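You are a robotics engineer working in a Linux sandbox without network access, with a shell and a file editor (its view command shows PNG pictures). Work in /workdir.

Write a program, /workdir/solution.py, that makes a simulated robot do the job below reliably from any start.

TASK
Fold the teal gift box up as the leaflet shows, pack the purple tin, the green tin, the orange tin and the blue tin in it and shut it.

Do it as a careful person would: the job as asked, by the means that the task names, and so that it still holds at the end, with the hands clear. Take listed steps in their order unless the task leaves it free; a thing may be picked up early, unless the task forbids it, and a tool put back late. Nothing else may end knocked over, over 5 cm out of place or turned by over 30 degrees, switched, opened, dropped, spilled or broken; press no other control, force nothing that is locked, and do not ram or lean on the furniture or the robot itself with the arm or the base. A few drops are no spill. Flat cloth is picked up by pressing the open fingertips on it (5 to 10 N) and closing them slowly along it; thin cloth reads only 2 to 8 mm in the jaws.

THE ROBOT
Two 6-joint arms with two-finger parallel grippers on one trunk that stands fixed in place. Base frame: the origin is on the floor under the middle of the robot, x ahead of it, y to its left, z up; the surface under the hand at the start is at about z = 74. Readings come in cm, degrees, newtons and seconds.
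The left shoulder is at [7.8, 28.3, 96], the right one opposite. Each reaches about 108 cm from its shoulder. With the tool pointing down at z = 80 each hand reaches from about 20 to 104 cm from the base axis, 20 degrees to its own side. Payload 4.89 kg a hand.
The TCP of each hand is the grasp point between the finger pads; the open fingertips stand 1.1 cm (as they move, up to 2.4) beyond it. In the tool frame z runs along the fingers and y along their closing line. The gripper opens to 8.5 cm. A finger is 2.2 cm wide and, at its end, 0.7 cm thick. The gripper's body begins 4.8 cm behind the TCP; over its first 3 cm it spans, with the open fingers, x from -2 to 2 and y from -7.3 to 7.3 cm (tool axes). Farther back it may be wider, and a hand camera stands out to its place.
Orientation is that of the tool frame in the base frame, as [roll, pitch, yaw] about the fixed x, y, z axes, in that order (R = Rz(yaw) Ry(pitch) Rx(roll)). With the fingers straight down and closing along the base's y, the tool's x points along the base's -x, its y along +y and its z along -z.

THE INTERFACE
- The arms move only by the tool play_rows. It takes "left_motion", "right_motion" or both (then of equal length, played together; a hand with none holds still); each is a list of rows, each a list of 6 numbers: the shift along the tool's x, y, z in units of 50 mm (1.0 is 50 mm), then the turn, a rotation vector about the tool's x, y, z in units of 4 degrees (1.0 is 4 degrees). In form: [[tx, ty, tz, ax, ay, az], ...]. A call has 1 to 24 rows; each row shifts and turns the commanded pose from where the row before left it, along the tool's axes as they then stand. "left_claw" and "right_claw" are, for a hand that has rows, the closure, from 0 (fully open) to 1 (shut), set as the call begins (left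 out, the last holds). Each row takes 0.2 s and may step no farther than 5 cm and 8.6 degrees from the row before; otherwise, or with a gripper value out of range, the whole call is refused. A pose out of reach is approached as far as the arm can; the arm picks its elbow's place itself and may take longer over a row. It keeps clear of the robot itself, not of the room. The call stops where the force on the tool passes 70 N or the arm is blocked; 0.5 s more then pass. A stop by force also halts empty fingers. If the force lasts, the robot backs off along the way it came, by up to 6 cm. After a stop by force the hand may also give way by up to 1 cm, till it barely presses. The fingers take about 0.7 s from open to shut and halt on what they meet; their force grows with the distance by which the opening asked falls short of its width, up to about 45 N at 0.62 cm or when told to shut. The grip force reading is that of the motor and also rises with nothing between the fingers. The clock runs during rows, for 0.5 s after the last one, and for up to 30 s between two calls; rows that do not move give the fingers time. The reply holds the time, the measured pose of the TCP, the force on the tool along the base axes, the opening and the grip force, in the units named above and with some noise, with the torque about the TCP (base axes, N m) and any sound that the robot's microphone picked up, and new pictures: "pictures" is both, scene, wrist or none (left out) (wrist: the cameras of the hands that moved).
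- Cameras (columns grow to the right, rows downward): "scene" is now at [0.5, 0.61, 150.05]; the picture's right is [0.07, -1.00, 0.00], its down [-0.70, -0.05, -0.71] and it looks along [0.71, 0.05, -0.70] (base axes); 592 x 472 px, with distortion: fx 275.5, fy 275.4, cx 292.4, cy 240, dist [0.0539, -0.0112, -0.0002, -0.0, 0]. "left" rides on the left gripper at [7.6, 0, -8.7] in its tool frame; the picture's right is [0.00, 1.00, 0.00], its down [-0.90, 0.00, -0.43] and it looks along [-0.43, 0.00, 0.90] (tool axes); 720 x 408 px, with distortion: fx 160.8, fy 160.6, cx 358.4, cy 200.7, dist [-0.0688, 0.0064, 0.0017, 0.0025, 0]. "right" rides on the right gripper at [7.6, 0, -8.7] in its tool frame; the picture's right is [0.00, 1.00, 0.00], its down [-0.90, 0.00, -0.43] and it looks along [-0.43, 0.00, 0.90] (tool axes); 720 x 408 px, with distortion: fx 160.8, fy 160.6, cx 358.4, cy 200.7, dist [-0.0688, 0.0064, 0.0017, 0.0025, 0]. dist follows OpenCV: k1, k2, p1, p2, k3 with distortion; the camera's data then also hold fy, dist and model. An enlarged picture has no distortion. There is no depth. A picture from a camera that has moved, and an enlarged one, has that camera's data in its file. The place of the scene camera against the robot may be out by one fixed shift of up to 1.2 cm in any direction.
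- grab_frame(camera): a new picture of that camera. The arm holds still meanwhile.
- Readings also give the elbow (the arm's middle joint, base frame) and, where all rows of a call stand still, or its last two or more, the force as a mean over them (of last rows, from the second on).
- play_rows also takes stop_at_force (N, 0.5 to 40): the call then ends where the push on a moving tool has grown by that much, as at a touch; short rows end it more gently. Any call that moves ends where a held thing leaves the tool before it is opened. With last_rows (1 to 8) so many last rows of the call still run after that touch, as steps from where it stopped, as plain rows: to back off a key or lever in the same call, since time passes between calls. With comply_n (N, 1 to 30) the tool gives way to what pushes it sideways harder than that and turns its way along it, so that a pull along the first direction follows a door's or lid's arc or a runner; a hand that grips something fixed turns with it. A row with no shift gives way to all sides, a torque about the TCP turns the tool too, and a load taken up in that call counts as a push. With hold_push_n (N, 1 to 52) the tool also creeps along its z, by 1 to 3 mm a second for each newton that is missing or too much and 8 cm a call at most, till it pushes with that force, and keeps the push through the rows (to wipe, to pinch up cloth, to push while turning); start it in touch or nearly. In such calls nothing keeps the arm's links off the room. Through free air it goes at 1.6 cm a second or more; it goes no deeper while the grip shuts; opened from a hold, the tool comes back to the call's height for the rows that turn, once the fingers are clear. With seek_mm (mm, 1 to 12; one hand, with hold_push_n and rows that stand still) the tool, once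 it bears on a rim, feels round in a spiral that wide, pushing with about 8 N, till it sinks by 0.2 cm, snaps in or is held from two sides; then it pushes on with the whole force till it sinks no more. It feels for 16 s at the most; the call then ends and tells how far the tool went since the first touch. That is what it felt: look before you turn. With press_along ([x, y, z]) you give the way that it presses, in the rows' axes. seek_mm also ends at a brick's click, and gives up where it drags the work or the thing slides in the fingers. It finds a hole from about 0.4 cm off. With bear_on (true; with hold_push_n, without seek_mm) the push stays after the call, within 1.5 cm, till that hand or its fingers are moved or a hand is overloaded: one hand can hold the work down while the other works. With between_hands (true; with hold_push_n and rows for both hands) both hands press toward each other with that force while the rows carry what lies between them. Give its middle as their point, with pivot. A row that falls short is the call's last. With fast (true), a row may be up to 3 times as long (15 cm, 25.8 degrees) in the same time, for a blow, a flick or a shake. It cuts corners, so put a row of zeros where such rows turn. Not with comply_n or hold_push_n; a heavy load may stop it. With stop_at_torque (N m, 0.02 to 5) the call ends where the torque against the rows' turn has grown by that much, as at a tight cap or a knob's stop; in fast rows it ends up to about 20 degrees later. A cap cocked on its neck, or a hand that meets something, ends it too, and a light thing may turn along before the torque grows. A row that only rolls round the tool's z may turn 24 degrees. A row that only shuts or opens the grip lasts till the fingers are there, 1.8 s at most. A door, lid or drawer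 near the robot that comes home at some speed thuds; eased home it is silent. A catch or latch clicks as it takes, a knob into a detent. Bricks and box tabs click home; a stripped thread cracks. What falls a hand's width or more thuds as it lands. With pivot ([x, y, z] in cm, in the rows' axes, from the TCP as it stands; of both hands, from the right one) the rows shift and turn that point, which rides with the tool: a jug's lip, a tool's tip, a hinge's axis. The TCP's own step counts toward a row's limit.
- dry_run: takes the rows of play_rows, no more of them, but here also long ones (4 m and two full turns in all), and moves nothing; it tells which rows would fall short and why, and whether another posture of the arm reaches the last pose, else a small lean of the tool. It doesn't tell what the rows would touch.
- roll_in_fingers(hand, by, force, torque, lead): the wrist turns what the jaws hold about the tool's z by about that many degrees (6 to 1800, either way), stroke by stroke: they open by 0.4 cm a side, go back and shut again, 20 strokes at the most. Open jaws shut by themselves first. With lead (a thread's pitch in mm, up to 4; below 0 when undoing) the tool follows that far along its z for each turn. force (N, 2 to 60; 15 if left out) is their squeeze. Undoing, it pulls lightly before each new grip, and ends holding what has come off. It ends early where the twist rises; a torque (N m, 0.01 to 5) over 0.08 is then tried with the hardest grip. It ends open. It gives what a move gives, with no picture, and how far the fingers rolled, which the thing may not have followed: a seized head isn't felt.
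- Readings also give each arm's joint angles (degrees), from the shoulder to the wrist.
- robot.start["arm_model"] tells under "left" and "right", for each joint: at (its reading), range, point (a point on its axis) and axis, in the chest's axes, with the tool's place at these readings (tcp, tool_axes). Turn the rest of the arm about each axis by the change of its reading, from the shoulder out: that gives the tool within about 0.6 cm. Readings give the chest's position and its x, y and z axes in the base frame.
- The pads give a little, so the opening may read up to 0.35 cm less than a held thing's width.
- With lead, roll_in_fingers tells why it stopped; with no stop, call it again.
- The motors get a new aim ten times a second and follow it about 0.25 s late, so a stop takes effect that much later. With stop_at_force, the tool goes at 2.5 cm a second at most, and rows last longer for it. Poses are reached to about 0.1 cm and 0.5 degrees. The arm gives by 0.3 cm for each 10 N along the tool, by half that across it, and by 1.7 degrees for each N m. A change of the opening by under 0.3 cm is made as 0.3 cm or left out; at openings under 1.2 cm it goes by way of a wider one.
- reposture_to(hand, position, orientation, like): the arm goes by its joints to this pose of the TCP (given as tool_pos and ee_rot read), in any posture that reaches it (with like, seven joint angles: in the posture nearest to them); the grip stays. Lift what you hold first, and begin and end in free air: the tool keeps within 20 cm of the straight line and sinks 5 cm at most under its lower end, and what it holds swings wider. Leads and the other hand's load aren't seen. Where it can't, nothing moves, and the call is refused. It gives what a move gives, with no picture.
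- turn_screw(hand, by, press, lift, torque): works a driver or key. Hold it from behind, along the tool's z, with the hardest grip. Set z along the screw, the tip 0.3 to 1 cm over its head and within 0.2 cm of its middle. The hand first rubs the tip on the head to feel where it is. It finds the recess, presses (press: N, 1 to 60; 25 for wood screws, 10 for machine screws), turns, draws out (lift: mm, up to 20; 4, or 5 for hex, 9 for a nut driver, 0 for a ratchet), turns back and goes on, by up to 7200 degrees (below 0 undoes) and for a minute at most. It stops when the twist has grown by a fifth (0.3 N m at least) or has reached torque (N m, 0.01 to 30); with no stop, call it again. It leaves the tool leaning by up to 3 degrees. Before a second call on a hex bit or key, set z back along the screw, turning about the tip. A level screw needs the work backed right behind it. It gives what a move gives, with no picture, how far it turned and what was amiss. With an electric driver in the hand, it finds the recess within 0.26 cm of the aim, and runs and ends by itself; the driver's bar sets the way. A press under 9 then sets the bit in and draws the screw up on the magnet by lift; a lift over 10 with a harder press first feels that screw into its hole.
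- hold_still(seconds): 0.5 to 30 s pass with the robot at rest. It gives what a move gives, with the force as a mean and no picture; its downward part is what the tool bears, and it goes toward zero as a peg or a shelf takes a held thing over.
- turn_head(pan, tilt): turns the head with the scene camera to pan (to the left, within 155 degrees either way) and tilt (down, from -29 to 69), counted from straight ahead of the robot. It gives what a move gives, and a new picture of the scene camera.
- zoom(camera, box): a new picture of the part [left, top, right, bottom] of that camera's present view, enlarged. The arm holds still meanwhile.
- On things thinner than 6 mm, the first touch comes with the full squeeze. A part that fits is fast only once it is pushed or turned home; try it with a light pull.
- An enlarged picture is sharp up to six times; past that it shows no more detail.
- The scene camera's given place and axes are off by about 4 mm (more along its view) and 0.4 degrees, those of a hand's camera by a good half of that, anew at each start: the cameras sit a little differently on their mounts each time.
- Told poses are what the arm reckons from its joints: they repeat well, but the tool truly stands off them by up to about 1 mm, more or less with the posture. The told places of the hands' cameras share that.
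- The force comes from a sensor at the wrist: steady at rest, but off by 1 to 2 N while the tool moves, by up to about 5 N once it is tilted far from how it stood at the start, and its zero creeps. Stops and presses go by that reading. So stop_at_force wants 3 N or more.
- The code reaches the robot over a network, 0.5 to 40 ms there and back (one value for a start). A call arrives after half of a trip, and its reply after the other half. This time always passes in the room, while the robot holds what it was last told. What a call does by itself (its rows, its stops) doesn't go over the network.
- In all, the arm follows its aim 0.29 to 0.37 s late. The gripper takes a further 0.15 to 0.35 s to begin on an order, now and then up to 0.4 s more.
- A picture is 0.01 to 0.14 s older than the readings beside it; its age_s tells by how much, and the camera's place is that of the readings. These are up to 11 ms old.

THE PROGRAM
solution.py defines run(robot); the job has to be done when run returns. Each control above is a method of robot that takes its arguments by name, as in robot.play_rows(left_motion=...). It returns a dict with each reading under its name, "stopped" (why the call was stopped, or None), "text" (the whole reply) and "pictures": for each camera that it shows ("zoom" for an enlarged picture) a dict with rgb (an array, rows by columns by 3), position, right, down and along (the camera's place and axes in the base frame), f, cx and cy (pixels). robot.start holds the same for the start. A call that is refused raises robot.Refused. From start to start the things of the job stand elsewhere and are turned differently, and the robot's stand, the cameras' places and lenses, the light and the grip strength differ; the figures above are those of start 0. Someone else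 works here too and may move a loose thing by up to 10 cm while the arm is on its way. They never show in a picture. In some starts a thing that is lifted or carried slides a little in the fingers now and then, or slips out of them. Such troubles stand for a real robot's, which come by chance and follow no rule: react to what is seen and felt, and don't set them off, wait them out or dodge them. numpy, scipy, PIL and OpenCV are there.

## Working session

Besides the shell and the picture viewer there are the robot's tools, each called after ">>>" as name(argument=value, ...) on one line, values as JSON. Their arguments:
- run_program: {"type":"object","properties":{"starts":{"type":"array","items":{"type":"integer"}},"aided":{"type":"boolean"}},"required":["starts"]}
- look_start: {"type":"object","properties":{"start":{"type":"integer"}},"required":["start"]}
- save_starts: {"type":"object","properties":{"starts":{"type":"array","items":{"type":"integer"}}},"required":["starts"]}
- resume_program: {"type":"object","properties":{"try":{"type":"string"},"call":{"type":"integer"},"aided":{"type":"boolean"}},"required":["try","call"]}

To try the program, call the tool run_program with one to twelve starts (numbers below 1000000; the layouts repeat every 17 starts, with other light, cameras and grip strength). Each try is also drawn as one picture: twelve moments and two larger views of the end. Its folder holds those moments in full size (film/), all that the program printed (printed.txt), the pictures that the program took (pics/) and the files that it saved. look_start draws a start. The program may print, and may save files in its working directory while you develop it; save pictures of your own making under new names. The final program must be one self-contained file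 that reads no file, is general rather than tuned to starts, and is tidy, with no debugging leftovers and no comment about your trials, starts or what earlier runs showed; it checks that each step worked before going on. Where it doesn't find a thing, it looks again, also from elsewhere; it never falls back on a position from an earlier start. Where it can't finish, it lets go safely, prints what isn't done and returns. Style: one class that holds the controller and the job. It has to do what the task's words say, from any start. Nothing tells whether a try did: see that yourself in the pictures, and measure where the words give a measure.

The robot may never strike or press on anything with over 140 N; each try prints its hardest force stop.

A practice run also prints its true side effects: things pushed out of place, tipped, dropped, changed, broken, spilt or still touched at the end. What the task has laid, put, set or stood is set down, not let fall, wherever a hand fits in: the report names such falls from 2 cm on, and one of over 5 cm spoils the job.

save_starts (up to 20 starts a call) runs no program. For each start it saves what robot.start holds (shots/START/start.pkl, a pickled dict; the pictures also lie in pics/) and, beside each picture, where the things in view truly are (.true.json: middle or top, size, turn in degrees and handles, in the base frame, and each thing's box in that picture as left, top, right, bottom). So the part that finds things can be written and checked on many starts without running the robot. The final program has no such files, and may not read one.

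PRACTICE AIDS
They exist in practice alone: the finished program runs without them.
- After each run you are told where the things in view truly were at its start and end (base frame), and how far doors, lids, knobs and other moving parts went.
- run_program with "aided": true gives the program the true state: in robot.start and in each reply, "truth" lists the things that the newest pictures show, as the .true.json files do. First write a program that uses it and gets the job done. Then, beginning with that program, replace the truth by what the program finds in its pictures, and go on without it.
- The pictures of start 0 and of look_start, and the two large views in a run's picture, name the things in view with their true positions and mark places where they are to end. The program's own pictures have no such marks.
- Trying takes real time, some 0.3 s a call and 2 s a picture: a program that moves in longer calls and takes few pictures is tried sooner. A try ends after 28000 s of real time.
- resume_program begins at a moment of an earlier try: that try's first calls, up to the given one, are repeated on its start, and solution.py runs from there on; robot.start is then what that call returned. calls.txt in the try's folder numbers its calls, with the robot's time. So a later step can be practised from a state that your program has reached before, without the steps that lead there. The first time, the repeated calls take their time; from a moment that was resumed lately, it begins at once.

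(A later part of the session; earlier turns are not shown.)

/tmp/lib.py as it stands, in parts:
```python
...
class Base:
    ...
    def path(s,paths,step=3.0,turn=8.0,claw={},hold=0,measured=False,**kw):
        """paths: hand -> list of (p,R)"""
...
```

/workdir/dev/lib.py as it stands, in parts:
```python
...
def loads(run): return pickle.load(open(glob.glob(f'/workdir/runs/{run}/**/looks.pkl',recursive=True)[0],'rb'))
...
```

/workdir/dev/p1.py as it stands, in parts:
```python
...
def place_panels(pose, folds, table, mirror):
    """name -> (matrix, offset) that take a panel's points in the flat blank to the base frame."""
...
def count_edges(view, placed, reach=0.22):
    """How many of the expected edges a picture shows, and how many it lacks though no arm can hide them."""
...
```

```bash
cd /workdir/dev; cat p4.py p5.py; cat dbg.py rfull.py lg.sh lk.py st.py
```

```text
    # ---------------------------------------------------------------- folding

    def crack(self, hand, hinge, out, length, push, arc=40):
        """Lever a flat panel off the table by its cut edge. Gives the hinge as felt, or None if it slips off."""
        camera = self.own_end(hand) if out[0] else -X
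        down = 7

        def pad(radius, z):
            return self.finger(hinge + out * (radius + PAD_THICKNESS) + UP * (z - CARD / 2), -UP, camera)

        self.travel(hand, pad(length + 0.7, 0.7), 7, opening=0, rest=2)
        free = self.force(hand)
        self.go(hand, pad(length + 0.7, -0.2), step=0.25, rest=2)
        for tries in range(6):
            force = self.force(hand) - free
            if force @ out > push - 2 and force[2] > down / 2:
                break
            deeper = -UP * np.clip((down - force[2]) / ARM_STIFFNESS, -0.3, 0.4)
            inward = -self.box_axes() @ out * (np.clip((push - force @ out) / 22, -0.3, 0.6) if tries else 1.1)
            tip, axes = self.aimed_tip(hand)
            self.go(hand, (tip + deeper, axes), (tip + deeper + inward, axes), step=0.15, rest=2)
        felt = (self.to_box(self.tip(hand)) - hinge) @ out - PAD_THICKNESS - length + 0.15
        start, axes = self.aimed_tip(hand)
        start[2] = self.tip(hand)[2]
        swing = [slope(out, angle)[0] * (length - 0.1 * min(1, angle / 20)) - out * length
                 for angle in np.linspace(0, arc, 5)]
        self.go(hand, *[(start + self.box_axes() @ by, axes) for by in swing], rest=2)
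        if (self.force(hand) - free) @ out > 4:
            return hinge + out * felt
        self.shift(hand, self.box_axes() @ (out * 3 + UP))
        return None

    def get_under(self, hand, hinge, out, length, camera, scoop):
        """Bring the fingers' narrow side under the edge of a panel that stands a little off the table."""
        def edge_on(radius, z):
            return self.finger(hinge + out * (radius + PAD_HALF_WIDTH) + UP * (z - CARD / 2), -UP, camera)

        if self.tip(hand)[2] > self.table + 6:
            self.travel(hand, edge_on(length + 1, 2.2), 7, opening=0)
        else:
            self.go(hand, (edge_on(length + 1, 2.2)[0], self.aim[hand][1]), edge_on(length + 1, 2.2))
        self.go(hand, *[edge_on(length + more, 0.15) for more in (0.5, -0.3, -0.9)], edge_on(length - scoop, 0.65))

    def fold_over(self, hand, name, at, top, seconds, firm=0, push=21):
        """Lift a panel off the table and bend it so far over that it springs back to where it belongs."""
        _, hinge, out, outline = PANELS[name]
        length = ((np.array(outline) - hinge) @ out).max()
        hinge, out = np.array([*hinge, CARD / 2]) + at * Y, np.array([*out, 0.0])
        free = self.force(hand)
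        if self.folds[name] < 12:
            hinge = self.crack(hand, hinge, out, length, push)
            if hinge is None:
                return
        camera = -X if out[0] else self.own_end(hand)

        def holding(angle):
            return self.finger(beside(hinge, out, angle, length), -UP, camera)

        if name.endswith('side'):
            hinge = hinge - 2 * Y
        self.get_under(hand, hinge, out, length, camera, 1.0)
        self.go(hand, *map(holding, np.linspace(45, top, 9)), rest=2)
        while firm and top < 160 and np.linalg.norm(self.force(hand) - free) < firm:
            top += 4
            self.go(hand, holding(top), rest=2)
        if seconds:
            self.wait(seconds)
        self.go(hand, *map(holding, np.linspace(top, 55, 6)))
        self.shift(hand, self.box_axes() @ (out * 0.5 + UP * 4))
        self.folds[name] = top * (0.57 if seconds else 0.5)

    def fold_ear(self, hand, name, top, lean):
        """Sweep an ear round its upright hinge, with the fingertips low and leading."""
        side, _, out, outline = PANELS[name]
        outward, onward = np.sign(outline[0][0]) * X, np.array([*out, 0.0])
        hinge = outward * (8.1 + 1.2 * cos(self.folds[side]) / sin(self.folds[side])) + onward * 8.4 + UP * 1.2

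        def behind_ear(angle, gap=0.0, up=0.0):
            along, behind = onward * cos(angle) - outward * sin(angle), outward * cos(angle) + onward * sin(angle)
            axes = tool_axes(leaning(behind, lean), -X)
            half = PAD_HALF_WIDTH * abs(behind @ axes[:, 0]) + 1.25 * abs(behind @ axes[:, 1])
            return self.finger(hinge + along * 4 + behind * (half + CARD / 2 + gap) + UP * up, axes[:, 2])

        self.travel(hand, behind_ear(-5, 1.2), 7, opening=0)
        self.go(hand, *map(behind_ear, np.linspace(-5, top, 15)), rest=2)
        self.wait(3)
        self.go(hand, *map(behind_ear, np.linspace(top, 65, 7)), behind_ear(65, up=5))
        self.folds[name] = top * 0.55

    def fold_until(self, hand, name, least, fold, *arguments, **options):
        """Make a fold, and again for as long as a look shows that it stands at less than it should."""
        tries = 0
        while self.folds[name] < least:
            if tries == 4:
                raise RuntimeError(f"the {name} doesn't stay folded")
            tries += 1
            with suppress(RuntimeError):
                fold(hand, name, *arguments, **options)
            self.stand_by(hand)
            self.look(name)

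    def on_inner_wall(self, wall, bend, overlap):
        """The fingers' pose behind the inner wall, for the front wall's angle and the bend above it."""
        top = np.array([0, -8.65, CARD / 2]) + 4.35 * slope(-Y, wall)[0] + 0.6 * slope(-Y, wall + 0.6 * bend)[0]
        return self.finger(beside(top, -Y, wall + bend, 4.2, overlap), -UP, -Y)

    def raise_front(self):
        """Lift the front wall by the inner wall's edge, curl the inner wall over the ears and press the wall top flat."""
        hand = self.front_hand
        if self.folds['wall top'] + self.folds['inner wall'] < 12:
            if self.crack(hand, np.array([0, -13.0, CARD / 2]), -Y, 4.8, 19, arc=42) is None:
                return False
        self.get_under(hand, np.array([0, -8.5, CARD / 2]), -Y, 9.15, -Y, 1.15)
        steps = ((5, 42, 2), (15, 42, 2.3), (30, 40, 2.3), (45, 35, 2.3), (60, 28, 2.2),
                 (75, 20, 2), (88, 15, 1.8), (90, 30, 1.6), (90, 50, 1.4), (90, 70, 1.3))
        self.go(hand, *[self.on_inner_wall(*step) for step in steps], step=0.8, rest=2)
        self.go(hand, *[self.finger((0, y, z), -UP, -Y) for y, z in ((-7.9, 5.6), (-8.2, 4.5), (-8.2, 2.9))],
                step=0.3, rest=2)
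        self.wait(3)
        self.shift(hand, 9 * UP, step=1.5)
        return True

    def roll_inner_wall(self):
        """Catch the front wall with one pad, and with the other turn the inner wall down and in at its very foot."""
        hand = self.front_hand

        def outer_pad(opening, lean, y, z, back=0):
            along = leaning(-Y, lean)
            return self.finger(np.array([0, y, z]) + slope(Y, lean)[0] * opening / 2 - along * back, along)

        arc = [np.array([-8.65, CARD / 2]) + 3.4 * np.array([-cos(angle), sin(angle)]) for angle in range(14, 80, 13)]
        self.travel(hand, outer_pad(7.5, 45, *arc[0], back=7), 11, opening=7.5)
        self.go(hand, *[outer_pad(7.5, 45, *point) for point in arc], step=1, rest=1)
        for opening, lean, y, z in ((5.8, 45, -9.2, 3.5), (4.2, 45, -9.1, 3.5), (4.2, 20, -9.1, 3.5), (4.2, 0, -9.0, 3.2),
                                    (4.0, 0, -8.9, 1.5), (4.0, 0, -8.9, 0.45), (3.1, 0, -8.9, 0.45),
                                    (2.3, 0, -8.9, 0.45), (1.6, 0, -8.9, 0.5), (0.3, 0, -8.5, 0.6)):
            self.go(hand, outer_pad(opening, lean, y, z), opening=opening, step=0.4, turn=5, rest=3)
            if np.linalg.norm(self.force(hand)) > 30:
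                break
        flat = self.now[f'{hand}_width'] < 1.15
        self.shift(hand, 0, opening=4.5, rest=3)
        self.shift(hand, 8 * UP)
        return flat

    def press_tabs_home(self):
        hand = self.front_hand
        for x in (0, -4.5, 4.5):
            self.travel(hand, self.finger((x, -8.35, 5.4)), 7, opening=0, rest=3)
            self.go(hand, self.finger((x, -8.35, 3.0)), step=0.3, rest=4)
            self.go(hand, self.finger((x, -8.35, 6)), step=1)
            if self.clicks >= 2:
                return

    def fold_front(self):
        """Raise the front wall and roll the inner wall in over the ears, until both tabs have clicked."""
        guesses = [{'front wall': wall, 'wall top': min(0.6 * bend, 90), 'inner wall': bend - min(0.6 * bend, 90)}
                   for wall in np.arange(0, 91, 10.0) for bend in np.arange(0, 181, 15.0)]
        for _ in range(5):
            if self.clicks >= 2:
                return
            with suppress(RuntimeError):
                bend = self.folds['wall top'] + self.folds['inner wall']
                if bend > 160 or (bend > 55 or self.raise_front()) and self.roll_inner_wall():
                    self.press_tabs_home()
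            self.stand_by(self.front_hand)
            if self.clicks >= 2:
                self.folds.update({name: 90.0 for name in PANELS
                                   if name in guesses[0] or name.endswith(('side', 'front ear'))})
            self.look(guesses=guesses if self.clicks < 2 else ())
        if self.clicks < 2:
            raise RuntimeError("the inner wall's tabs don't click home")

    def fold_tray(self):
        """The leaflet's steps 2 to 5: the sides, the front ears, the front wall and the inner wall."""
        self.bring_to_work(0.55 if self.folds['near side'] < 12 else 1.5)
        self.stand_by(self.front_hand)
        self.hold_down(self.lid_hand, 0, 5.4, 48)
        for word in ('far', 'near'):
            self.fold_until(self.front_hand, f'{word} side', 72, self.fold_over, -0.5, 140, 8, firm=10.5, push=19)
        for word in ('far', 'near'):
            self.fold_until(self.front_hand, f'{word} front ear', 65, self.fold_ear, 165, 13)
        self.fold_front()

    def fold_back_ears(self):
        self.bring_to_work(1.5)
        self.stand_by(self.lid_hand)
        self.hold_down(self.front_hand, 0, -1.9, 25)
        for word in ('near', 'far'):
            self.fold_until(self.lid_hand, f'{word} back ear', 70, self.fold_ear, 155, 7)

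    def crease_lid(self):
        """Crease the lid's wings and flap while the table still backs them. The flap is left springy."""
        self.bring_to_work(1.5)
        self.stand_by(self.lid_hand)
        self.hold_down(self.front_hand, 0, 17.5, 48, lean=30)
        for word in ('far', 'near'):
            self.fold_until(self.lid_hand, f'{word} wing', 87, self.fold_over, 23, 167, 8)
        self.fold_until(self.lid_hand, 'flap', 35, self.fold_over, 0, 100, 0)

    def swing_lid_up(self, hand, name):
        """Pinch the near wing and swing the back wall upright, with the lid on it."""
        up_wing = slope(-X, self.folds['near wing'])[0]
        back = Y * cos(45) + up_wing * sin(45)
        rest = self.folds[name]

        def pinch(angle, away=0):
            swing = turned(X * angle)
            tip = swing @ (np.array([-7.75, 13.85, 0]) + up_wing * 1.5 + back * away) + (0, 8.65, CARD / 2)
            return self.finger(tip, swing @ -back, swing @ Y)

        self.travel(hand, pinch(rest, 7), 7, opening=3.4)
        if not self.go(hand, pinch(rest), rest=2, stop_at_force=12):
            return
        self.go(hand, pinch(rest), opening=0, rest=4)
        with suppress(RuntimeError):
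            if self.now[f'{hand}_width'] > CARD / 2:
                self.go(hand, *map(pinch, np.linspace(rest, 92, 12)), rest=5)
        self.go(hand, *map(pinch, (74, 66, 58, 50, 42)))
        self.go(hand, pinch(42), opening=3.4, rest=3)
        self.go(hand, pinch(42, 7))
        self.folds[name] = 31.0

    def fold_back_wall(self):
        self.stand_by(self.lid_hand)
        self.hold_down(self.front_hand, 2, -8.35, 10, lean=45, z=WALL_HEIGHT)
        self.fold_until(self.lid_hand, 'back wall', 18, self.swing_lid_up)

    # ---------------------------------------------------------------- packing and shutting

    def pack_tin(self, colour, hand, lean):
        """Carry a held tin to a free slot, over the open lid if it comes from that end, and stand it there."""
        def rating(slot):
            room = min([np.linalg.norm(self.to_box(self.tins[other])[:2] - slot) for other in self.packed] + [5.3])
            return 20 * room + slot[1] * self.own_end(hand)[1] + slot[0] / 2

        x, y = max(SLOTS, key=rating)
        side = unit([-1, -np.sign(x * y), 0])
        place, axes = self.finger((x, y, CARD), leaning(side, lean), side)
        above = on_tin(place, axes) + 5.5 * UP, axes
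        start = self.to_box(self.tip(hand))
        if start[1] > 8:
            height = self.outline()[:, 2].max() - self.table + 3
            path = self.over(hand, (self.to_base((0, np.clip(start[1], 12, 23), height)), axes), height)
            path += [(self.to_base((x, 10, 7.5)), axes), above]
        else:
            path = self.over(hand, above, 6.4)
        if self.go(hand, *path, carrying=True, step=3) and self.set_tin_down(hand, place, axes, 1.7):
            self.tins[colour] = place
            self.packed.add(colour)
        elif self.holds_tin(hand):
            raise RuntimeError(f'the {colour} tin finds nothing to stand on')
        self.park(hand)

    def pack_tins(self):
        """Pack the tins one after the other, until a look shows them all in the tray, clear of its walls."""
        self.park(*HANDS)
        for _ in range(16):
            strays = self.look_in_tray()
            colour = next((colour for colour in TIN_HUES if colour not in self.packed), None)
            if colour is None:
                return
            if strays:
                self.tins[colour] = strays[0]
            else:
                self.look_for_tin(colour)
            held = self.pick_tin(colour)
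            if held:
                (self.pack_tin if held[1] == PACKING_LEAN else self.set_aside)(colour, *held)
        raise RuntimeError("the tins can't all be packed")

    def on_front_wall(self, lean, sink):
        """A pose of shut fingers on the front wall's top, from which they can tip upright to overhang it."""
        along, under = slope(Y, lean - 90)
        return self.finger(np.array([2, -8.785, WALL_HEIGHT - sink]) - 0.45 * under, along, -Y)

    def behind_lid(self, wall, lid, length, lean, gap=0.0):
        """The fingers' pose with a corner behind the lid, some length from its hinge, at these two folds."""
        along, behind = slope(Y, wall + lid)
        half = slope(Y, -lean)[0] * PAD_HALF_WIDTH
        hinge = np.array([-2, 8.65, CARD / 2]) + 4.35 * slope(Y, wall)[0]
        touch = hinge + along * length + behind * (CARD / 2 + gap)
        return self.finger(touch + half * np.sign(half @ behind), leaning(Y, lean), Y)

    def swing_lid_shut(self):
        """Swing the lid over from behind, while the other hand's finger turns the flap in behind the front wall."""
        hand, guide = self.lid_hand, self.front_hand
        wall, lid = self.folds['back wall'], self.folds['lid']

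        def on_lid(*angles):
            return [self.behind_lid(90, angle, 9.8 + 0.015 * angle, 35) for angle in angles]

        height = self.outline()[:, 2].max() - self.table + 3
        if wall + lid < 60:
            self.travel(hand, self.behind_lid(wall, lid, 19, 45, 1.5), height, opening=0)
            steps = [(wall, lid, 14.8, 45, 1), ((wall + 55) / 2, lid, 14.8, 45), (55, lid, 14.3, 45),
                     (63, lid, 12, 43), (70, lid, 10, 40), (80, lid, 9.3, 35), (90, lid, 9.5, 35)]
        else:
            self.travel(hand, self.behind_lid(wall, lid, 12, 35, 5), height, opening=0)
            steps = [(wall, lid, 9, 35, 1)] + [(angle, lid, 9, 35) for angle in np.linspace(wall, 90, 5)]
        self.go(hand, *[self.behind_lid(*step) for step in steps], step=2.5, rest=2)
        self.go(hand, *on_lid(*np.linspace(min(lid + 10, 68), 68, 8)), step=2.5, rest=2)
        self.go(guide, *[self.on_front_wall(lean, 0.8) for lean in (28, 21, 14, 7, 0)], rest=2)
        self.go(hand, *on_lid(73, 78, 83), step=0.3, rest=2)
        self.go(guide, *[self.on_front_wall(lean, 0.8) for lean in (7, 14, 21, 28)], self.on_front_wall(35, -7))
        self.go(hand, *on_lid(87, 90, 93, 95), step=0.3, rest=4, stop_at_force=14)
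        self.go(hand, *on_lid(88, 50))
        self.folds.update({'back wall': 87.0, 'lid': 94.0, 'flap': 88.0})

    def shut_lid(self):
        """Shut the lid on the packed tins, and see that it stays down with the hands clear."""
        guesses = [{'back wall': wall, 'lid': lid, 'flap': 88.0 if wall + lid > 162 else self.folds['flap']}
                   for wall in np.arange(7, 88, 8.0) for lid in np.arange(1, 99, 3.0) if -55 < lid - wall < 15]
        for _ in range(5):
            self.look(guesses=guesses)
            if self.folds['back wall'] + self.folds['lid'] > 176:
                return
            if self.folds['back wall'] < 18:
                self.fold_back_wall()
                self.park(*HANDS)
            self.descend(self.front_hand, self.on_front_wall(35, -0.5), 9, 0)
            self.go(self.front_hand, self.on_front_wall(35, 0.7), step=0.6, rest=2)
            self.look()
            if np.linalg.norm(self.on_front_wall(35, 0.3)[0] - self.tip(self.front_hand)) < 1:
                self.swing_lid_shut()
            self.park(*HANDS)
            self.wait(5)
        raise RuntimeError("the lid doesn't stay shut")

    # ---------------------------------------------------------------- the whole job

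    def let_go(self):
        """Put back a tin that is held, take the fingers off the box and park both hands."""
        for hand in HANDS:
            with suppress(RuntimeError, self.robot.Refused):
                self.release(hand)
                if self.holds_tin(hand):
                    place, axes = self.carried[hand], self.aim[hand][1]
                    self.travel(hand, (on_tin(place, axes) + 4 * UP, axes), self.clear_height(self.tip(hand), place))
                    self.set_tin_down(hand, place, axes)
                elif self.now[f'{hand}_width'] > self.opening[hand] + CARD / 2:
                    self.shift(hand, 0, opening=self.now[f'{hand}_width'] + 2, rest=3)
                self.shift(hand, -6 * self.aim[hand][1][:, 2])
        with suppress(RuntimeError, self.robot.Refused):
            self.park(*HANDS)

    def attempt(self, step):
        """Take a step. Where it fails, let go, look at the box afresh and take the step again."""
        for failures in range(4):
            try:
                if failures and step != self.survey:
                    self.look()
                step()
                return True
            except (RuntimeError, ValueError, self.robot.Refused) as trouble:
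                print(f'{step.__name__}: {trouble}')
                self.let_go()
        return False

    def run(self):
        steps = {
            'finding the blank': self.survey,
            'folding the sides and the front': self.fold_tray,
            'folding the back ears': self.fold_back_ears,
            "creasing the lid's wings and flap": self.crease_lid,
            'raising the back wall': self.fold_back_wall,
            'packing the tins': self.pack_tins,
            'shutting the lid': self.shut_lid,
        }
        for done, step in enumerate(steps.values()):
            if not self.attempt(step):
                print(f"Not done: {', '.join(list(steps)[done:])}.")
                return
        print('The box is folded, packed and shut.')


def run(robot):
    GiftBoxJob(robot).run()


import pickle, time, traceback, sys
np.set_printoptions(precision=2, floatmode='fixed', suppress=True, linewidth=250)
SHORT={'near side':'nS','far side':'fS','near front ear':'nFe','far front ear':'fFe','front wall':'FW','wall top':'WT','inner wall':'IW','near back ear':'nBe','far back ear':'fBe','near wing':'nW','far wing':'fW','flap':'fl','back wall':'BW','lid':'lid'}
LOG=open('log.txt','w')
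def say(*a): print(*a,file=LOG,flush=True)
class Spy:
    def __init__(s,robot):
        s.r=robot; s.truth={}; s.fresh=set(); s.calls=0; s.start=robot.start; s.Refused=robot.Refused; s.take(robot.start)
    def take(s,r):
        s.fresh=set()
        for t in r.get('truth',[]) or []:
            k=t['name'].replace('teal gift box ',''); s.truth[k]=t; s.fresh.add(k)
        return r
    def __getattr__(s,k):
        def call(**a):
            s.calls+=1; r=s.take(getattr(s.r,k)(**a))
            if r.get('stopped') and 'as much as' not in r['stopped']: say('   STOP',s.calls,r['stopped'][11:62])
            if 'heard' in r['text']: say('   ',re.findall('heard.*',r['text']))
            if 'out of reach' in r['text']: say('   ',re.findall('.*out of reach.*',r['text']))
            return r
        return call
class Dbg(GiftBoxJob):
    verbose=()
    def __init__(s,robot):
        super().__init__(Spy(robot)); s.looks=[]
    def tf(s):
        T=s.robot.truth; out={}
        for k in SHORT:
            n=k.replace('near','left' if s.mirror>0 else 'right').replace('far','right' if s.mirror>0 else 'left').replace(' wing',' lid wing').replace('flap','lid flap')
            if n in T: out[k]=T[n]['now']
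        return out
    def tp(s):
        t=s.robot.truth.get('teal gift box'); return None if t is None else np.array([*t['centre'][:2],t['yaw']+90])
    last={}
    def ta(s,every=False):
        T=s.tf(); out=' '.join(f"{SHORT[k]}{v:.0f}" for k,v in T.items() if (abs(v)>1.5 if every else abs(v-s.last.get(k,0))>1.5))
        Dbg.last={k:(v if abs(v-s.last.get(k,0))>1.5 else s.last.get(k,0)) for k,v in T.items()}; return out
    def log(s,*a): say(f"[{s.robot.calls} {s.now['clock']:.0f}s]",*a)
    def save(s):
        st={k:v for k,v in s.__dict__.items() if k not in('robot','now','looks','verbose')}; st['scene']={**st['scene'],'rgb':np.zeros((472,592,0),np.uint8)}
        pickle.dump(st,open(f'state{s.robot.calls}.pkl','wb'))
    def look(s,*u,**kw):
        before=(s.pose.copy(),dict(s.folds)); v=super().look(*u,**kw); T=s.tf(); tp=s.tp()
        s.looks.append(dict(view=v,before=before,unsure=u,pose=s.pose,folds=dict(s.folds),tf=T,tp=tp,table=s.table,mirror=s.mirror,call=s.robot.calls))
        s.save()
        s.log('look',s.pose if tp is None else f"{s.pose} err{wrap(s.pose-tp)}",f"s{edge_support(v,s.placed()):.2f}",' '.join(f"{SHORT[k]}{s.folds[k]:.0f}"+(f"/{T[k]:.0f}" if k in T else '') for k in SHORT if k in u or k in (kw.get('guesses') or [{}])[0] or abs(s.folds[k]-T.get(k,s.folds[k]))>9))
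        return v
    def move(s,paths,**k):
        r=super().move(paths,**k)
        f=sys._getframe(1); names=[]
        while f: names.append(f.f_code.co_name); f=f.f_back
        hit=[n for n in names if n in s.verbose]
        if hit and k.get('rest'):
            for h in paths: s.log(h[0],'tip',s.to_box(s.tip(h)),'F',s.force(h),f"w{s.now[h+'_width']:.2f}",s.ta())
        return r
    def step(s,name,*a,**k):
        r=getattr(s,name)(*a,**k); s.save(); s.log('<<',name); return r
    def attempt(s,step):
        r=super().attempt(step); s.save(); s.log('<<',step.__name__,r); return r
    def let_go(s):
        e=sys.exc_info(); s.log('TROUBLE',[f'{t.name}:{t.lineno}' for t in traceback.extract_tb(e[2])][1:],repr(e[1])[:150]); super().let_go()
    def end(s):
        pickle.dump(s.looks,open('looks.pkl','wb')); s.log('end',s.ta(True)); print(s.ta(True))
def guarded(robot,f,state=None):
    b=Dbg(robot)
    if state: b.__dict__.update(state); b.robot.calls=CALL0
    try: f(b)
    except Exception: print('FAILED',[f'{t.name}:{t.lineno}' for t in traceback.extract_tb(sys.exc_info()[2])][2:],repr(sys.exc_info()[1]))
    b.end()
def _pick(s,c):
    r=GiftBoxJob.pick_tin(s,c); s.log('pick',c,s.tins[c][:2],r,r and s.now[r[0]+'_width']); return r
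Dbg.pick_tin=_pick
def _crack(s,*a,**k):
    r=GiftBoxJob.crack(s,*a,**k); s.log('crack','FAIL' if r is None else f"felt {(r-a[1])@a[2]:.2f}",'F',s.force(a[0])); return r
Dbg.crack=_crack
def _wait(s,t):
    GiftBoxJob.wait(s,t); h=[h for h in HANDS if h not in s.holding_down][0]
    if s.verbose: s.log('held',t,'F',s.force(h),s.ta())
Dbg.wait=_wait
STEPS=['survey','fold_tray','fold_back_ears','crease_lid','fold_back_wall','pack_tins','shut_lid']

def _tin(s,c):
    old=s.tins.get(c); r=GiftBoxJob.look_for_tin(s,c); t=s.robot.truth.get(c+' tin')
    if old is None or np.linalg.norm(r-old)>1.2 or (t and np.linalg.norm(r[:2]-t['centre'][:2])>.8): s.log('tin',c,r[:2],'true',t and t['centre'])
    return r
Dbg.look_for_tin=_tin
def _slide(s,w):
    s.log('slide',w); GiftBoxJob.slide_blank(s,w)
Dbg.slide_blank=_slide

_ft=find_tin; SC=[]
def find_tin(v,c,*a):
    r=_ft(v,c,*a); SC.append((c[0]+('h' if v['position'][2]<130 else 's'),round(r[1],2))); return r
_end=Dbg.end
def _e(s): s.log('scores',' '.join(f'{a}{b}' for a,b in SC if b>.2)); _end(s)
Dbg.end=_e

def _ex(s,h,c):
    f=GiftBoxJob.examine_tin(s,h,c); t=s.robot.truth.get(c+' tin')
    s.log('examine',c,None if f is None else (s.to_box(s.tins[c]),f),'err',t and s.tins[c]+1.1*UP-t['centre']); return f
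Dbg.examine_tin=_ex
def _cg(s,h,c,p,g):
    r=GiftBoxJob.choose_grip(s,h,c,p,g)
    if r[0]!=15: s.log('grip',p,round(heading_of(r[1][:,0])),r[0])
    return r
Dbg.choose_grip=_cg
def run(robot):
    def f(b):
        b.verbose=('crack',)
        b.run()
    guarded(robot,f)
#!/bin/bash
grep -v "left the tool" /workdir/runs/$1/log.txt | sed -E 's/err\[[^]]*\]//; s/  +/ /g; s/\[ /[/g' | cut -c1-${2:-120}
import pickle,sys,glob
exec(open('/workdir/dev/p1.py').read())
def loads(run): return pickle.load(open(glob.glob(f'/workdir/runs/{run}/**/looks.pkl',recursive=True)[0],'rb'))
def draw(L,folds=None,pose=None):
    v=L['view']; im=v['rgb'].copy()
    P=place_panels(L['pose'] if pose is None else pose,folds or {**L['folds'],**L['tf']},L['table'],L['mirror'])
    e=expected_edges(v,P); o=find_edges(v,e,.22)
    for p,k in zip(e['pixels'],o): cv2.circle(im,tuple(int(round(x)) for x in p),1,(255,255,0) if np.isfinite(k) else (255,0,0),-1)
    return im
if __name__=='__main__':
    ims=[]
    for a in sys.argv[1:]:
        run,calls=a.split(':'); Ls={L['call']:L for L in loads(run)}
        ims+=[draw(Ls[int(c)]) for c in calls.split(',')]
    h=min(i.shape[0] for i in ims); w=min(i.shape[1] for i in ims); print(h,w)
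    ims=[i[int(h*.12):int(h*.9),:w] for i in ims]
    while len(ims)%2 and len(ims)>1: ims.append(ims[0]*0)
    cv2.imwrite('/workdir/pics/a.png',(np.vstack([np.hstack(ims[i:i+2]) for i in range(0,len(ims),2)]) if len(ims)>1 else ims[0])[...,::-1])
import sys,pickle,base64,zlib,glob,numpy as np
st=pickle.load(open(f'/workdir/runs/{sys.argv[1]}/state{sys.argv[2]}.pkl','rb'))
st['scene']={k:v for k,v in st['scene'].items() if k!='truth'}
st['scene']['rgb']=np.zeros((472,592,3),np.uint8)
open('/workdir/dev/state.py','w').write(f"import base64,zlib\nSTATE=pickle.loads(zlib.decompress(base64.b64decode({base64.b64encode(zlib.compress(pickle.dumps(st)))!r})))\nCALL0={sys.argv[2]}\n")
```

```bash
cd /workdir/dev; ./lg.sh 070_start19 150 | head -40; python3 lk.py 070_start19:117; ls ../runs/070_start19
```

```text
[17 36s] << survey True
[19 36s] tin purple [88.15 -24.89] true [88.2, -24.9, 75.1]
[20 36s] tin green [65.05 28.88] true [65.0, 29.0, 75.1]
[22 36s] tin orange [77.25 -37.79] true [77.4, -37.9, 75.1]
[23 36s] tin blue [74.08 30.76] true [74.0, 30.8, 75.1]
[29 43s] examine green (array([-21.62, 30.09, 0.00]), array([0.00, 0.00, 1.00])) err [0.26 -0.15 0.06]
[33 52s] pick green [65.26 28.85] ('left', np.float64(15.0)) 4.59
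[45 73s] examine blue (array([-14.01, 35.20, 0.00]), array([0.00, 0.00, 1.00])) err [0.24 -0.10 0.06]
[49 82s] pick blue [74.24 30.70] ('left', np.float64(15.0)) 4.59
[56 98s] look [73.89 -7.19 67.76] s0.88 
[60 98s] slide [-3.52 0.19 22.74]
[67 115s] look [72.67 -6.99 79.11] s0.88 
[71 115s] slide [-2.29 -0.01 11.39]
[78 132s] look [71.24 -6.95 87.49] s0.89 
[82 132s] slide [-0.86 -0.05 0.00]
[89 146s] look [70.50 -7.00 87.48] s0.90 
[98 161s] look [70.51 -7.02 87.49] s0.78 
[105 178s] crack felt -0.11 F [11.45 -0.32 5.31]
[117 205s] look [70.45 -7.02 87.06] s0.78 fS4/86 fFe0/-11 fBe0/-11
[127 228s] crack FAIL F [-0.18 -0.31 0.40]
[129 232s] look [70.51 -7.04 87.02] s0.77 fS4/86 fFe0/-11 fBe0/-11
[139 255s] crack FAIL F [-0.16 -0.71 0.80]
[141 259s] look [70.55 -7.04 86.95] s0.77 fS4/86 fFe0/-11 fBe0/-11
[151 282s] crack FAIL F [0.03 -0.60 0.30]
[153 286s] look [70.59 -7.04 86.88] s0.77 fS4/86 fFe0/-11 fBe0/-11
[153 286s] TROUBLE ['fold_tray:1268', 'fold_until:1184'] RuntimeError("the far side doesn't stay folded")
[159 297s] look [70.61 -7.02 86.89] s0.87 fS4/86 fFe0/-11 fBe0/-11
[168 311s] look [70.63 -7.03 86.90] s0.78 fS4/86 fFe0/-11 fBe0/-11
[178 334s] crack FAIL F [-0.57 -0.63 0.50]
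[180 339s] look [70.69 -7.03 86.89] s0.77 fS4/86 fFe0/-11 fBe0/-11
[190 362s] crack FAIL F [-0.49 -0.13 0.30]
[192 366s] look [70.74 -7.05 86.84] s0.77 fS4/86 fFe0/-11 fBe0/-11
[202 389s] crack FAIL F [-0.07 -0.60 0.70]
[204 393s] look [70.78 -7.06 86.77] s0.77 fS4/86 fFe0/-11 fBe0/-11
[214 416s] crack FAIL F [-0.66 -0.74 0.80]
[216 420s] look [70.82 -7.06 86.71] s0.77 fS4/86 fFe0/-11 fBe0/-11
[216 420s] TROUBLE ['fold_tray:1268', 'fold_until:1184'] RuntimeError("the far side doesn't stay folded")
[222 430s] look [70.83 -7.06 86.69] s0.87 fS4/86 fFe0/-11 fBe0/-11
[231 445s] look [70.83 -7.05 86.71] s0.77 fS4/86 fFe0/-11 fBe0/-11
[241 468s] crack FAIL F [-0.27 -0.62 0.00]
476 592
calls.txt
film
film.png
log.txt
looks.pkl
pics
printed.txt
solution.py
state117.pkl
state129.pkl
state141.pkl
state153.pkl
state159.pkl
state168.pkl
state17.pkl
state180.pkl
state192.pkl
state204.pkl
state216.pkl
state222.pkl
state231.pkl
state243.pkl
state255.pkl
state267.pkl
state279.pkl
state285.pkl
state296.pkl
state305.pkl
state317.pkl
state329.pkl
state341.pkl
state353.pkl
state358.pkl
state56.pkl
state67.pkl
state78.pkl
state89.pkl
state98.pkl
```

View /workdir/pics/a.png

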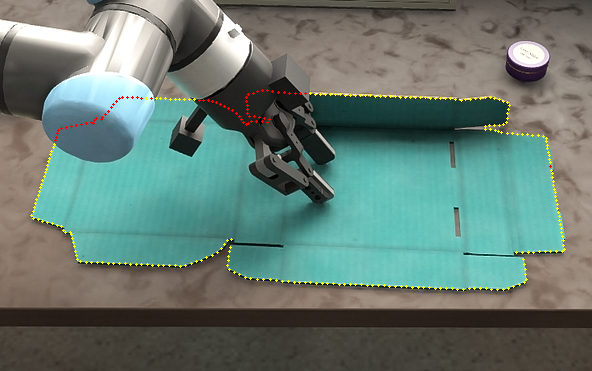

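```bash
cd /workdir/dev; cat lib.py | head -30; cat > t12.py <<'E'
import glob,os
exec(open('/workdir/dev/lib.py').read())
def agree(L,g,reach=.22):
    f,l=count_edges(L['view'],place_panels(L['pose'],{**L['folds'],**g},L['table'],L['mirror']),reach); return f-.7*l
for d in sorted(glob.glob('/workdir/runs/0[67]*_start*')):
    if not os.path.exists(d+'/looks.pkl'): continue
    try: Ls=loads(os.path.basename(d))
    except Exception as e: continue
    n=0
    for L in Ls:
        for u in L['unsure']:
            if u in('far side','far wing') and n<4 and u in L['tf']:
                n+=1
                A=np.arange(0,115,3.); S=np.array([agree(L,{u:a}) for a in A])
                lo=A<45
                print(os.path.basename(d),L['call'],u,f"true {L['tf'][u]:.0f} prior {L['before'][1][u]:.0f} ears {L['tf'].get('far front ear',0):.0f} lo {A[lo][S[lo].argmax()]:.0f} hi {A[~lo][S[~lo].argmax()]:.0f} hi-lo {S[~lo].max()-S[lo].max():.1f}")
E
python3 t12.py
```

```text
import pickle,sys,glob,json,time
exec(open('/workdir/dev/p1.py').read())
np.set_printoptions(precision=2,suppress=True,linewidth=200)
def loads(run): return pickle.load(open(glob.glob(f'/workdir/runs/{run}/**/looks.pkl',recursive=True)[0],'rb'))
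def load(f,fix=None):
    v=json.load(open(f)); v['rgb']=cv2.imread(f.replace('.json','.png'))[...,::-1].copy(); v['position']=np.array(v['position']); v['axes']=np.array([v['right'],v['down'],v['along']])
    return v if fix is None else remounted(v,fix)
def drawtin(v,m,f,size=200):
    im=v['rgb'].copy(); u=unit(np.cross(f,[.3,.5,.8])); 
    for s,col in ((1,(255,0,0)),(-1,(0,0,255))):
        P=np.array([m+s*f*1.1+2.3*turned(f*a)@u for a in range(0,361,15)])
        cv2.polylines(im,[np.round(project(v,P)*8).astype(np.int32)],False,col,1,shift=3)
    c=project(v,m); r=4.5*v['f']/np.linalg.norm(m-v['position'])
    return cv2.warpAffine(im,np.array([[size/2/r,0,size/2-c[0]*size/2/r],[0,size/2/r,size/2-c[1]*size/2/r]]),(size,size))
def sheet(ims,cols=6):
    while len(ims)%cols: ims.append(ims[0]*0)
    cv2.imwrite('/workdir/pics/a.png',np.vstack([np.hstack(ims[i:i+cols]) for i in range(0,len(ims),cols)])[...,::-1])
062_start1 103 far side true 86 prior 89 ears -10 lo 12 hi 84 hi-lo 6.5
062_start1 203 far wing true 0 prior 0 ears 90 lo 0 hi 96 hi-lo -3.1
062_start1 215 far wing true 0 prior 0 ears 90 lo 0 hi 90 hi-lo -5.8
062_start1 227 far wing true 0 prior 0 ears 90 lo 0 hi 96 hi-lo -4.8
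062_start15 101 far side true 86 prior 87 ears -9 lo 3 hi 84 hi-lo 6.5
062_start15 209 far wing true 100 prior 100 ears 90 lo 18 hi 99 hi-lo 30.7
062_start7 144 far side true 84 prior 84 ears -1 lo 9 hi 81 hi-lo 6.5
062_start9 78 far side true 84 prior 87 ears -6 lo 6 hi 84 hi-lo 6.5
062_start9 173 far wing true 0 prior 0 ears 90 lo 0 hi 93 hi-lo -6.8
062_start9 186 far wing true 100 prior 100 ears 90 lo 12 hi 99 hi-lo 32.4
063_start9 178 far wing true 100 prior 100 ears 90 lo 21 hi 99 hi-lo 32.4
066_start0 95 far side true 83 prior 82 ears -1 lo 9 hi 81 hi-lo 4.8
066_start0 192 far wing true 102 prior 100 ears 90 lo 9 hi 99 hi-lo 29.0
066_start11 84 far side true 86 prior 87 ears -9 lo 6 hi 84 hi-lo 9.9
066_start11 195 far wing true 103 prior 100 ears 90 lo 15 hi 102 hi-lo 29.3
066_start14 54 far side true 83 prior 84 ears -0 lo 9 hi 84 hi-lo 6.5
066_start14 158 far wing true 101 prior 100 ears 90 lo 12 hi 99 hi-lo 30.0
066_start16 120 far side true 85 prior 87 ears -8 lo 0 hi 84 hi-lo 34.8
066_start16 223 far wing true 102 prior 100 ears 90 lo 0 hi 102 hi-lo 45.0
066_start4 73 far side true 85 prior 87 ears -7 lo 9 hi 84 hi-lo 8.2
066_start4 175 far wing true 101 prior 100 ears 90 lo 15 hi 102 hi-lo 26.6
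066_start6 72 far side true 84 prior 84 ears -6 lo 9 hi 84 hi-lo 8.2
066_start6 175 far wing true 102 prior 100 ears 90 lo 9 hi 102 hi-lo 31.0
070_start19 117 far side true 86 prior 89 ears -11 lo 6 hi 84 hi-lo -0.3
070_start19 129 far side true 86 prior 4 ears -11 lo 6 hi 84 hi-lo -0.3
070_start19 141 far side true 86 prior 4 ears -11 lo 6 hi 84 hi-lo -3.7
070_start19 153 far side true 86 prior 4 ears -11 lo 6 hi 84 hi-lo -1.3
070_start20 87 far side true 85 prior 87 ears -7 lo 15 hi 87 hi-lo -6.7
070_start20 189 far wing true 95 prior 95 ears 90 lo 30 hi 93 hi-lo 27.3
070_start22 103 far side true 86 prior 87 ears -9 lo 6 hi 84 hi-lo 3.1
070_start22 205 far wing true 96 prior 95 ears 90 lo 18 hi 96 hi-lo 25.6
070_start24 146 far side true 85 prior 87 ears -8 lo 9 hi 84 hi-lo 9.9
070_start24 251 far wing true 96 prior 95 ears 90 lo 27 hi 93 hi-lo 27.3
070_start25 113 far side true 84 prior 84 ears -0 lo 6 hi 84 hi-lo 5.8
070_start25 215 far wing true 96 prior 95 ears 90 lo 24 hi 96 hi-lo 27.3
070_start27 55 far side true 84 prior 84 ears -0 lo 6 hi 84 hi-lo 6.5
070_start27 164 far wing true 96 prior 95 ears 90 lo 18 hi 96 hi-lo 28.3
070_start29 103 far side true 85 prior 87 ears -8 lo 12 hi 84 hi-lo 9.9
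070_start30 103 far side true 86 prior 87 ears -9 lo 9 hi 84 hi-lo 8.2
070_start30 210 far wing true 96 prior 95 ears 90 lo 18 hi 96 hi-lo 25.6
```

```bash
cd /workdir/dev; ./lg.sh 070_start20 130 | grep -v "tip\|heard" | sed -n 8,200p | cut -c1-125
```

```text
[40 69s] look [71.81 -8.42 76.63] s0.89 
[44 69s] slide [-1.35 1.42 14.12]
[51 86s] look [71.02 -6.75 90.23] s0.90 
[55 86s] slide [-0.55 -0.25 0.00]
[62 100s] look [70.52 -7.00 90.14] s0.90 
[71 115s] look [70.52 -7.00 90.15] s0.81 
[76 129s] crack felt -0.10 F [11.91 -0.65 4.33]
[87 155s] look [70.52 -6.99 90.00] s0.78 fS82/85
[92 169s] crack felt -0.18 F [-13.10 -0.99 3.88]
[103 195s] look [70.87 -6.94 90.50] s0.73 nS83/86 nFe0/-10 nBe0/-10
[109 211s] look [70.87 -6.94 90.37] s0.75 nFe0/-10 fFe96/92 nBe0/-10
[115 227s] look [70.89 -6.93 90.29] s0.76 nFe96/93 nBe0/-10
[120 240s] crack felt -0.06 F [-0.24 -9.74 5.25]
[150 303s] look [70.95 -6.95 89.90] s0.75 nBe0/-10
[150 303s] << fold_tray True
[157 320s] look [70.97 -6.91 89.92] s0.84 nBe0/-10
[163 338s] look [71.03 -6.92 89.84] s0.90 nBe84/85
[169 355s] look [71.05 -6.92 89.83] s0.90 fBe87/85
[169 355s] << fold_back_ears True
[176 368s] look [71.02 -6.95 89.75] s0.88 
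[181 381s] crack felt -0.16 F [12.90 -0.35 5.57]
[189 403s] look [71.06 -6.92 89.86] s0.88 fW96/95
[194 417s] crack felt -0.24 F [-15.06 0.63 3.61]
[202 438s] look [71.22 -6.96 89.18] s0.90 nW94/94
[207 450s] crack felt -0.06 F [-1.92 14.12 8.55]
[214 465s] look [71.27 -7.03 89.19] s0.90 fl48/49
[214 465s] << crease_lid True
[221 476s] look [71.31 -7.00 89.28] s0.89 
[231 502s] look [71.33 -7.04 89.63] s0.90 BW34/-0
[231 502s] << fold_back_wall True
[234 508s] look [71.31 -7.08 89.58] s0.89 BW34/-0
[241 514s] examine purple (array([-9.51, -27.98, 0.00]), array([0.00, 0.00, 1.00])) err [-0.21 0.01 0.07]
[245 524s] pick purple [61.59 -34.99] ('right', np.float64(15.0)) 4.59
[251 534s] DROP purple from [-1.10 -11.82 6.40] to [-0.62 -11.62 1.03] True
[253 534s] look [71.32 -7.08 89.57] s0.89 
[256 534s] tin purple [70.76 -18.65] true [70.6, -18.7, 75.1]
[262 541s] examine purple (array([-0.80, -11.67, 0.00]), array([0.00, 0.00, 1.00])) err [-0.17 -0.04 0.07]
[266 552s] pick purple [70.43 -18.74] ('right', np.float64(15.0)) 4.56
[273 570s] look [71.31 -7.07 89.56] s0.90 
[280 576s] examine green (array([12.37, 38.03, 0.00]), array([0.00, 0.00, 1.00])) err [-0.33 -0.33 0.07]
[284 586s] pick green [83.97 30.87] ('left', np.float64(15.0)) 4.53
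[290 600s] DROP green from [2.05 14.68 11.25] to [3.91 11.00 2.13] True
[294 600s] look [71.33 -7.10 89.50] s0.88 
[298 600s] tin green [76.44 3.97] true [75.3, 3.9, 76.2]
[304 608s] examine green (array([3.45, 10.84, 1.00]), array([-0.08, -0.33, 0.94])) err [-0.43 -0.18 -0.03]
[304 608s] grip [74.87 3.72 75.07] 77 0
[308 619s] pick green [74.87 3.72] ('left', np.float64(19.51740117664389)) 4.59
[308 619s] grip [83.97 31.18 74.07] 172 19.51740117664389
[315 637s] look [71.34 -7.08 89.54] s0.89 
[322 644s] examine green (array([11.85, 38.09, 0.00]), array([0.00, 0.00, 1.00])) err [-0.40 -0.29 0.07]
[326 654s] pick green [83.50 30.91] ('left', np.float64(15.0)) 4.53
[333 671s] look [71.32 -7.07 89.58] s0.89 
[340 678s] examine orange (array([15.32, -27.41, 0.00]), array([0.00, 0.00, 1.00])) err [-0.16 0.01 0.07]
[344 687s] pick orange [86.44 -34.59] ('right', np.float64(15.0)) 4.59
[350 699s] DROP orange from [0.21 -7.33 6.40] to [0.02 -6.43 2.53] True
[352 699s] look [71.30 -7.08 89.52] s0.89 
[358 706s] examine orange (array([-0.17, -6.49, 1.82]), array([-0.06, -0.99, -0.13])) err [-0.22 -0.07 0.39]
[358 706s] grip [71.08 -13.57 75.89] -93 0
[362 716s] pick orange [71.08 -13.57] ('right', np.float64(-40.0)) 4.56
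[362 716s] grip [70.81 -33.00 74.07] -172 -40.0
[369 731s] look [71.31 -7.10 89.54] s0.88 
[370 731s] tin orange [72.53 -31.75] true [72.6, -31.8, 75.1]
[376 737s] examine orange (array([1.16, -24.73, 0.00]), array([-0.00, -0.00, -1.00])) err [-0.32 -0.04 0.07]
[376 737s] grip [72.28 -31.84 74.07] -171 40
[379 748s] pick orange [72.28 -31.84] None None
[380 748s] look [71.31 -7.08 89.54] s0.89 
[381 748s] tin orange [74.00 -36.96] true [74.0, -37.1, 75.1]
[387 754s] examine orange (array([2.69, -29.97, 0.00]), array([-0.00, -0.00, -1.00])) err [-0.25 0.03 0.07]
[387 754s] grip [73.75 -37.07 74.07] -176 40
[391 764s] pick orange [73.75 -37.07] ('right', np.float64(-40.0)) 4.59
[391 764s] grip [72.81 -32.97 74.07] -172 -40.0
[398 779s] look [71.32 -7.08 89.55] s0.89 
[402 779s] tin orange [92.39 65.43] true [73.1, -32.7, 76.3]
[408 786s] examine orange None err [19.29 98.13 -1.13]
[409 791s] pick orange [92.39 65.43] None None
[410 791s] look [71.30 -7.09 89.55] s0.88 
[414 791s] tin orange [74.28 -33.20] true [73.1, -32.7, 76.3]
[420 797s] examine orange (array([1.64, -25.51, 1.30]), array([-0.99, -0.14, 0.02])) err [-0.36 0.08 0.17]
[420 797s] grip [72.74 -32.62 75.37] -172 40
[424 807s] pick orange [72.74 -32.62] ('right', np.float64(-40.0)) 4.56
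[424 807s] grip [72.81 -32.97 74.07] -172 -40.0
[431 823s] look [71.32 -7.09 89.54] s0.89 
[438 829s] examine orange (array([1.11, -25.80, 0.00]), array([0.00, 0.00, 1.00])) err [-0.19 0.10 0.07]
[442 839s] pick orange [72.21 -32.90] ('right', np.float64(15.0)) 4.53
[449 855s] look [71.31 -7.09 89.56] s0.89 
[456 862s] examine blue (array([17.06, 30.93, 0.00]), array([0.00, 0.00, 1.00])) err [-0.40 -0.29 0.07]
[460 871s] pick blue [88.60 23.71] ('left', np.float64(15.0)) 4.59
[466 883s] DROP blue from [-1.83 15.57 10.01] to [-1.92 15.17 1.73] True
[470 883s] look [71.34 -7.07 89.65] s0.89 
[474 883s] tin blue [70.31 8.25] true [69.5, 8.1, 75.8]
[480 891s] examine blue (array([-2.52, 15.11, 0.73]), array([0.07, -0.06, 1.00])) err [-0.59 -0.05 0.10]
[484 900s] pick blue [68.91 8.05] ('left', np.float64(20.05913492905405)) 4.56
[484 900s] grip [83.97 31.18 74.07] 172 20.05913492905405
[491 916s] look [71.34 -7.08 89.58] s0.89 
[498 923s] examine blue (array([12.32, 37.99, 0.00]), array([0.00, 0.00, 1.00])) err [-0.36 -0.28 0.07]
[502 933s] pick blue [83.94 30.82] ('left', np.float64(15.0)) 4.53
[505 940s] look [71.33 -7.09 89.65] s0.90 
[507 940s] tin blue [71.94 15.95] true [71.5, 15.9, 75.5]
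[513 947s] examine blue (array([-0.13, 22.73, 0.00]), array([0.00, 0.00, 1.00])) err [-0.16 -0.26 -0.33]
[517 956s] pick blue [71.34 15.64] ('left', np.float64(15.0)) 4.56
[523 973s] TROUBLE ['pack_tins:1358'] RuntimeError("the tins can't all be packed")
[527 977s] look [71.32 -7.09 89.63] s0.89 
[528 977s] look [71.33 -7.08 89.64] s0.90 
[528 977s] << pack_tins True
[529 977s] look [71.31 -7.08 89.83] s0.90 fl48/49 BW6/5 lid-3/-2
[534 993s] look [71.35 -7.04 89.89] s0.89 
[543 1015s] look [71.28 -7.12 90.05] s0.90 BW33/33
[549 1029s] look [71.29 -7.13 90.02] s0.90 
[560 1063s] look [71.22 -7.03 90.25] s0.85 fl88/84 BW85/87 lid94/95
[560 1063s] << shut_lid True
[560 1063s] scores ps0.6 gs0.77 os0.88 bs0.65 ps0.64 gs0.76 os0.92 bs0.69 ps0.64 gs0.77 os0.93 bs0.69 ps0.64 gs0.77 os0.91 bs
[560 1063s] end nS90 fS90 nFe90 fFe90 FW89 WT90 IW89 nBe89 fBe89 nW92 fW94 fl84 BW87 lid95
```

```bash
cd /workdir/dev; ./lg.sh 070_start27 150 | grep -v "tip\|heard" | sed -n '/fold_back_wall/,$p' | head -30; ls ../runs/070_start27/pics | tail -30 | tr '\n' ' '; sed -n 232,250p ../runs/070_start27/calls.txt | cut -c1-200
```

```text
[206 473s] << fold_back_wall True
[209 479s] look [71.85 -7.20 90.70] s0.91 BW36/-0
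[216 486s] examine purple (array([3.96, -26.61, 0.00]), array([0.00, 0.00, 1.00])) err [0.04 -0.05 0.02]
[220 495s] pick purple [76.14 -33.75] ('right', np.float64(15.0)) 4.6
[226 506s] DROP purple from [3.50 -7.96 6.40] to [5.17 -6.37 2.58] True
[228 506s] look [71.85 -7.19 90.68] s0.90 
[234 513s] examine purple (array([5.19, -6.54, 1.49]), array([0.05, -1.00, -0.06])) err [0.01 -0.17 0.01]
[238 528s] pick purple [77.11 -13.67] ('right', np.float64(-40.0)) 4.84
[238 528s] grip [76.62 -32.95 74.02] 157 -40.0
[249 546s] TROUBLE ['pack_tins:1347', 'look_in_tray:844', 'look:1507', 'look:775'] RuntimeError("the box isn't seen")
[257 551s] TROUBLE ['look:1507', 'look:775'] RuntimeError("the box isn't seen")
[265 555s] TROUBLE ['look:1507', 'look:775'] RuntimeError("the box isn't seen")
[273 560s] TROUBLE ['look:1507', 'look:775'] RuntimeError("the box isn't seen")
[276 565s] << pack_tins False
[276 565s] scores ps0.66 gs0.69 os0.73 bs0.64 ps0.7 gs0.72 os0.76 bs0.7 ps0.7
[276 565s] end nS89 fS90 nFe90 fFe90 FW89 WT88 IW91 nBe87 fBe87 nW93 fW96 fl49 BW58
294_zoom.json 294_zoom.png 295_zoom.json 295_zoom.png 296_zoom.json 296_zoom.png 297_zoom.json 297_zoom.png 298_zoom.json 298_zoom.png 302_zoom.json 302_zoom.png 303_zoom.json 303_zoom.png 304_zoom.json 304_zoom.png 305_zoom.json 305_zoom.png 306_zoom.json 306_zoom.png 310_zoom.json 310_zoom.png 311_zoom.json 311_zoom.png 312_zoom.json 312_zoom.png 313_zoom.json 313_zoom.png 314_zoom.json 314_zoom.png 232 512.7 s play_rows
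233 512.7 s grab_frame
234 512.7 s zoom
235 518.0 s play_rows
236 520.6 s play_rows
237 527.0 s play_rows
238 527.8 s play_rows
239 533.5 s play_rows
240 535.2 s play_rows
241 539.3 s play_rows
242 540.9 s play_rows
243 542.1 s play_rows
244 546.0 s play_rows
245 546.0 s zoom
246 546.1 s zoom
247 546.2 s zoom
248 546.4 s zoom
249 546.6 s zoom
250 547.8 s play_rows
```

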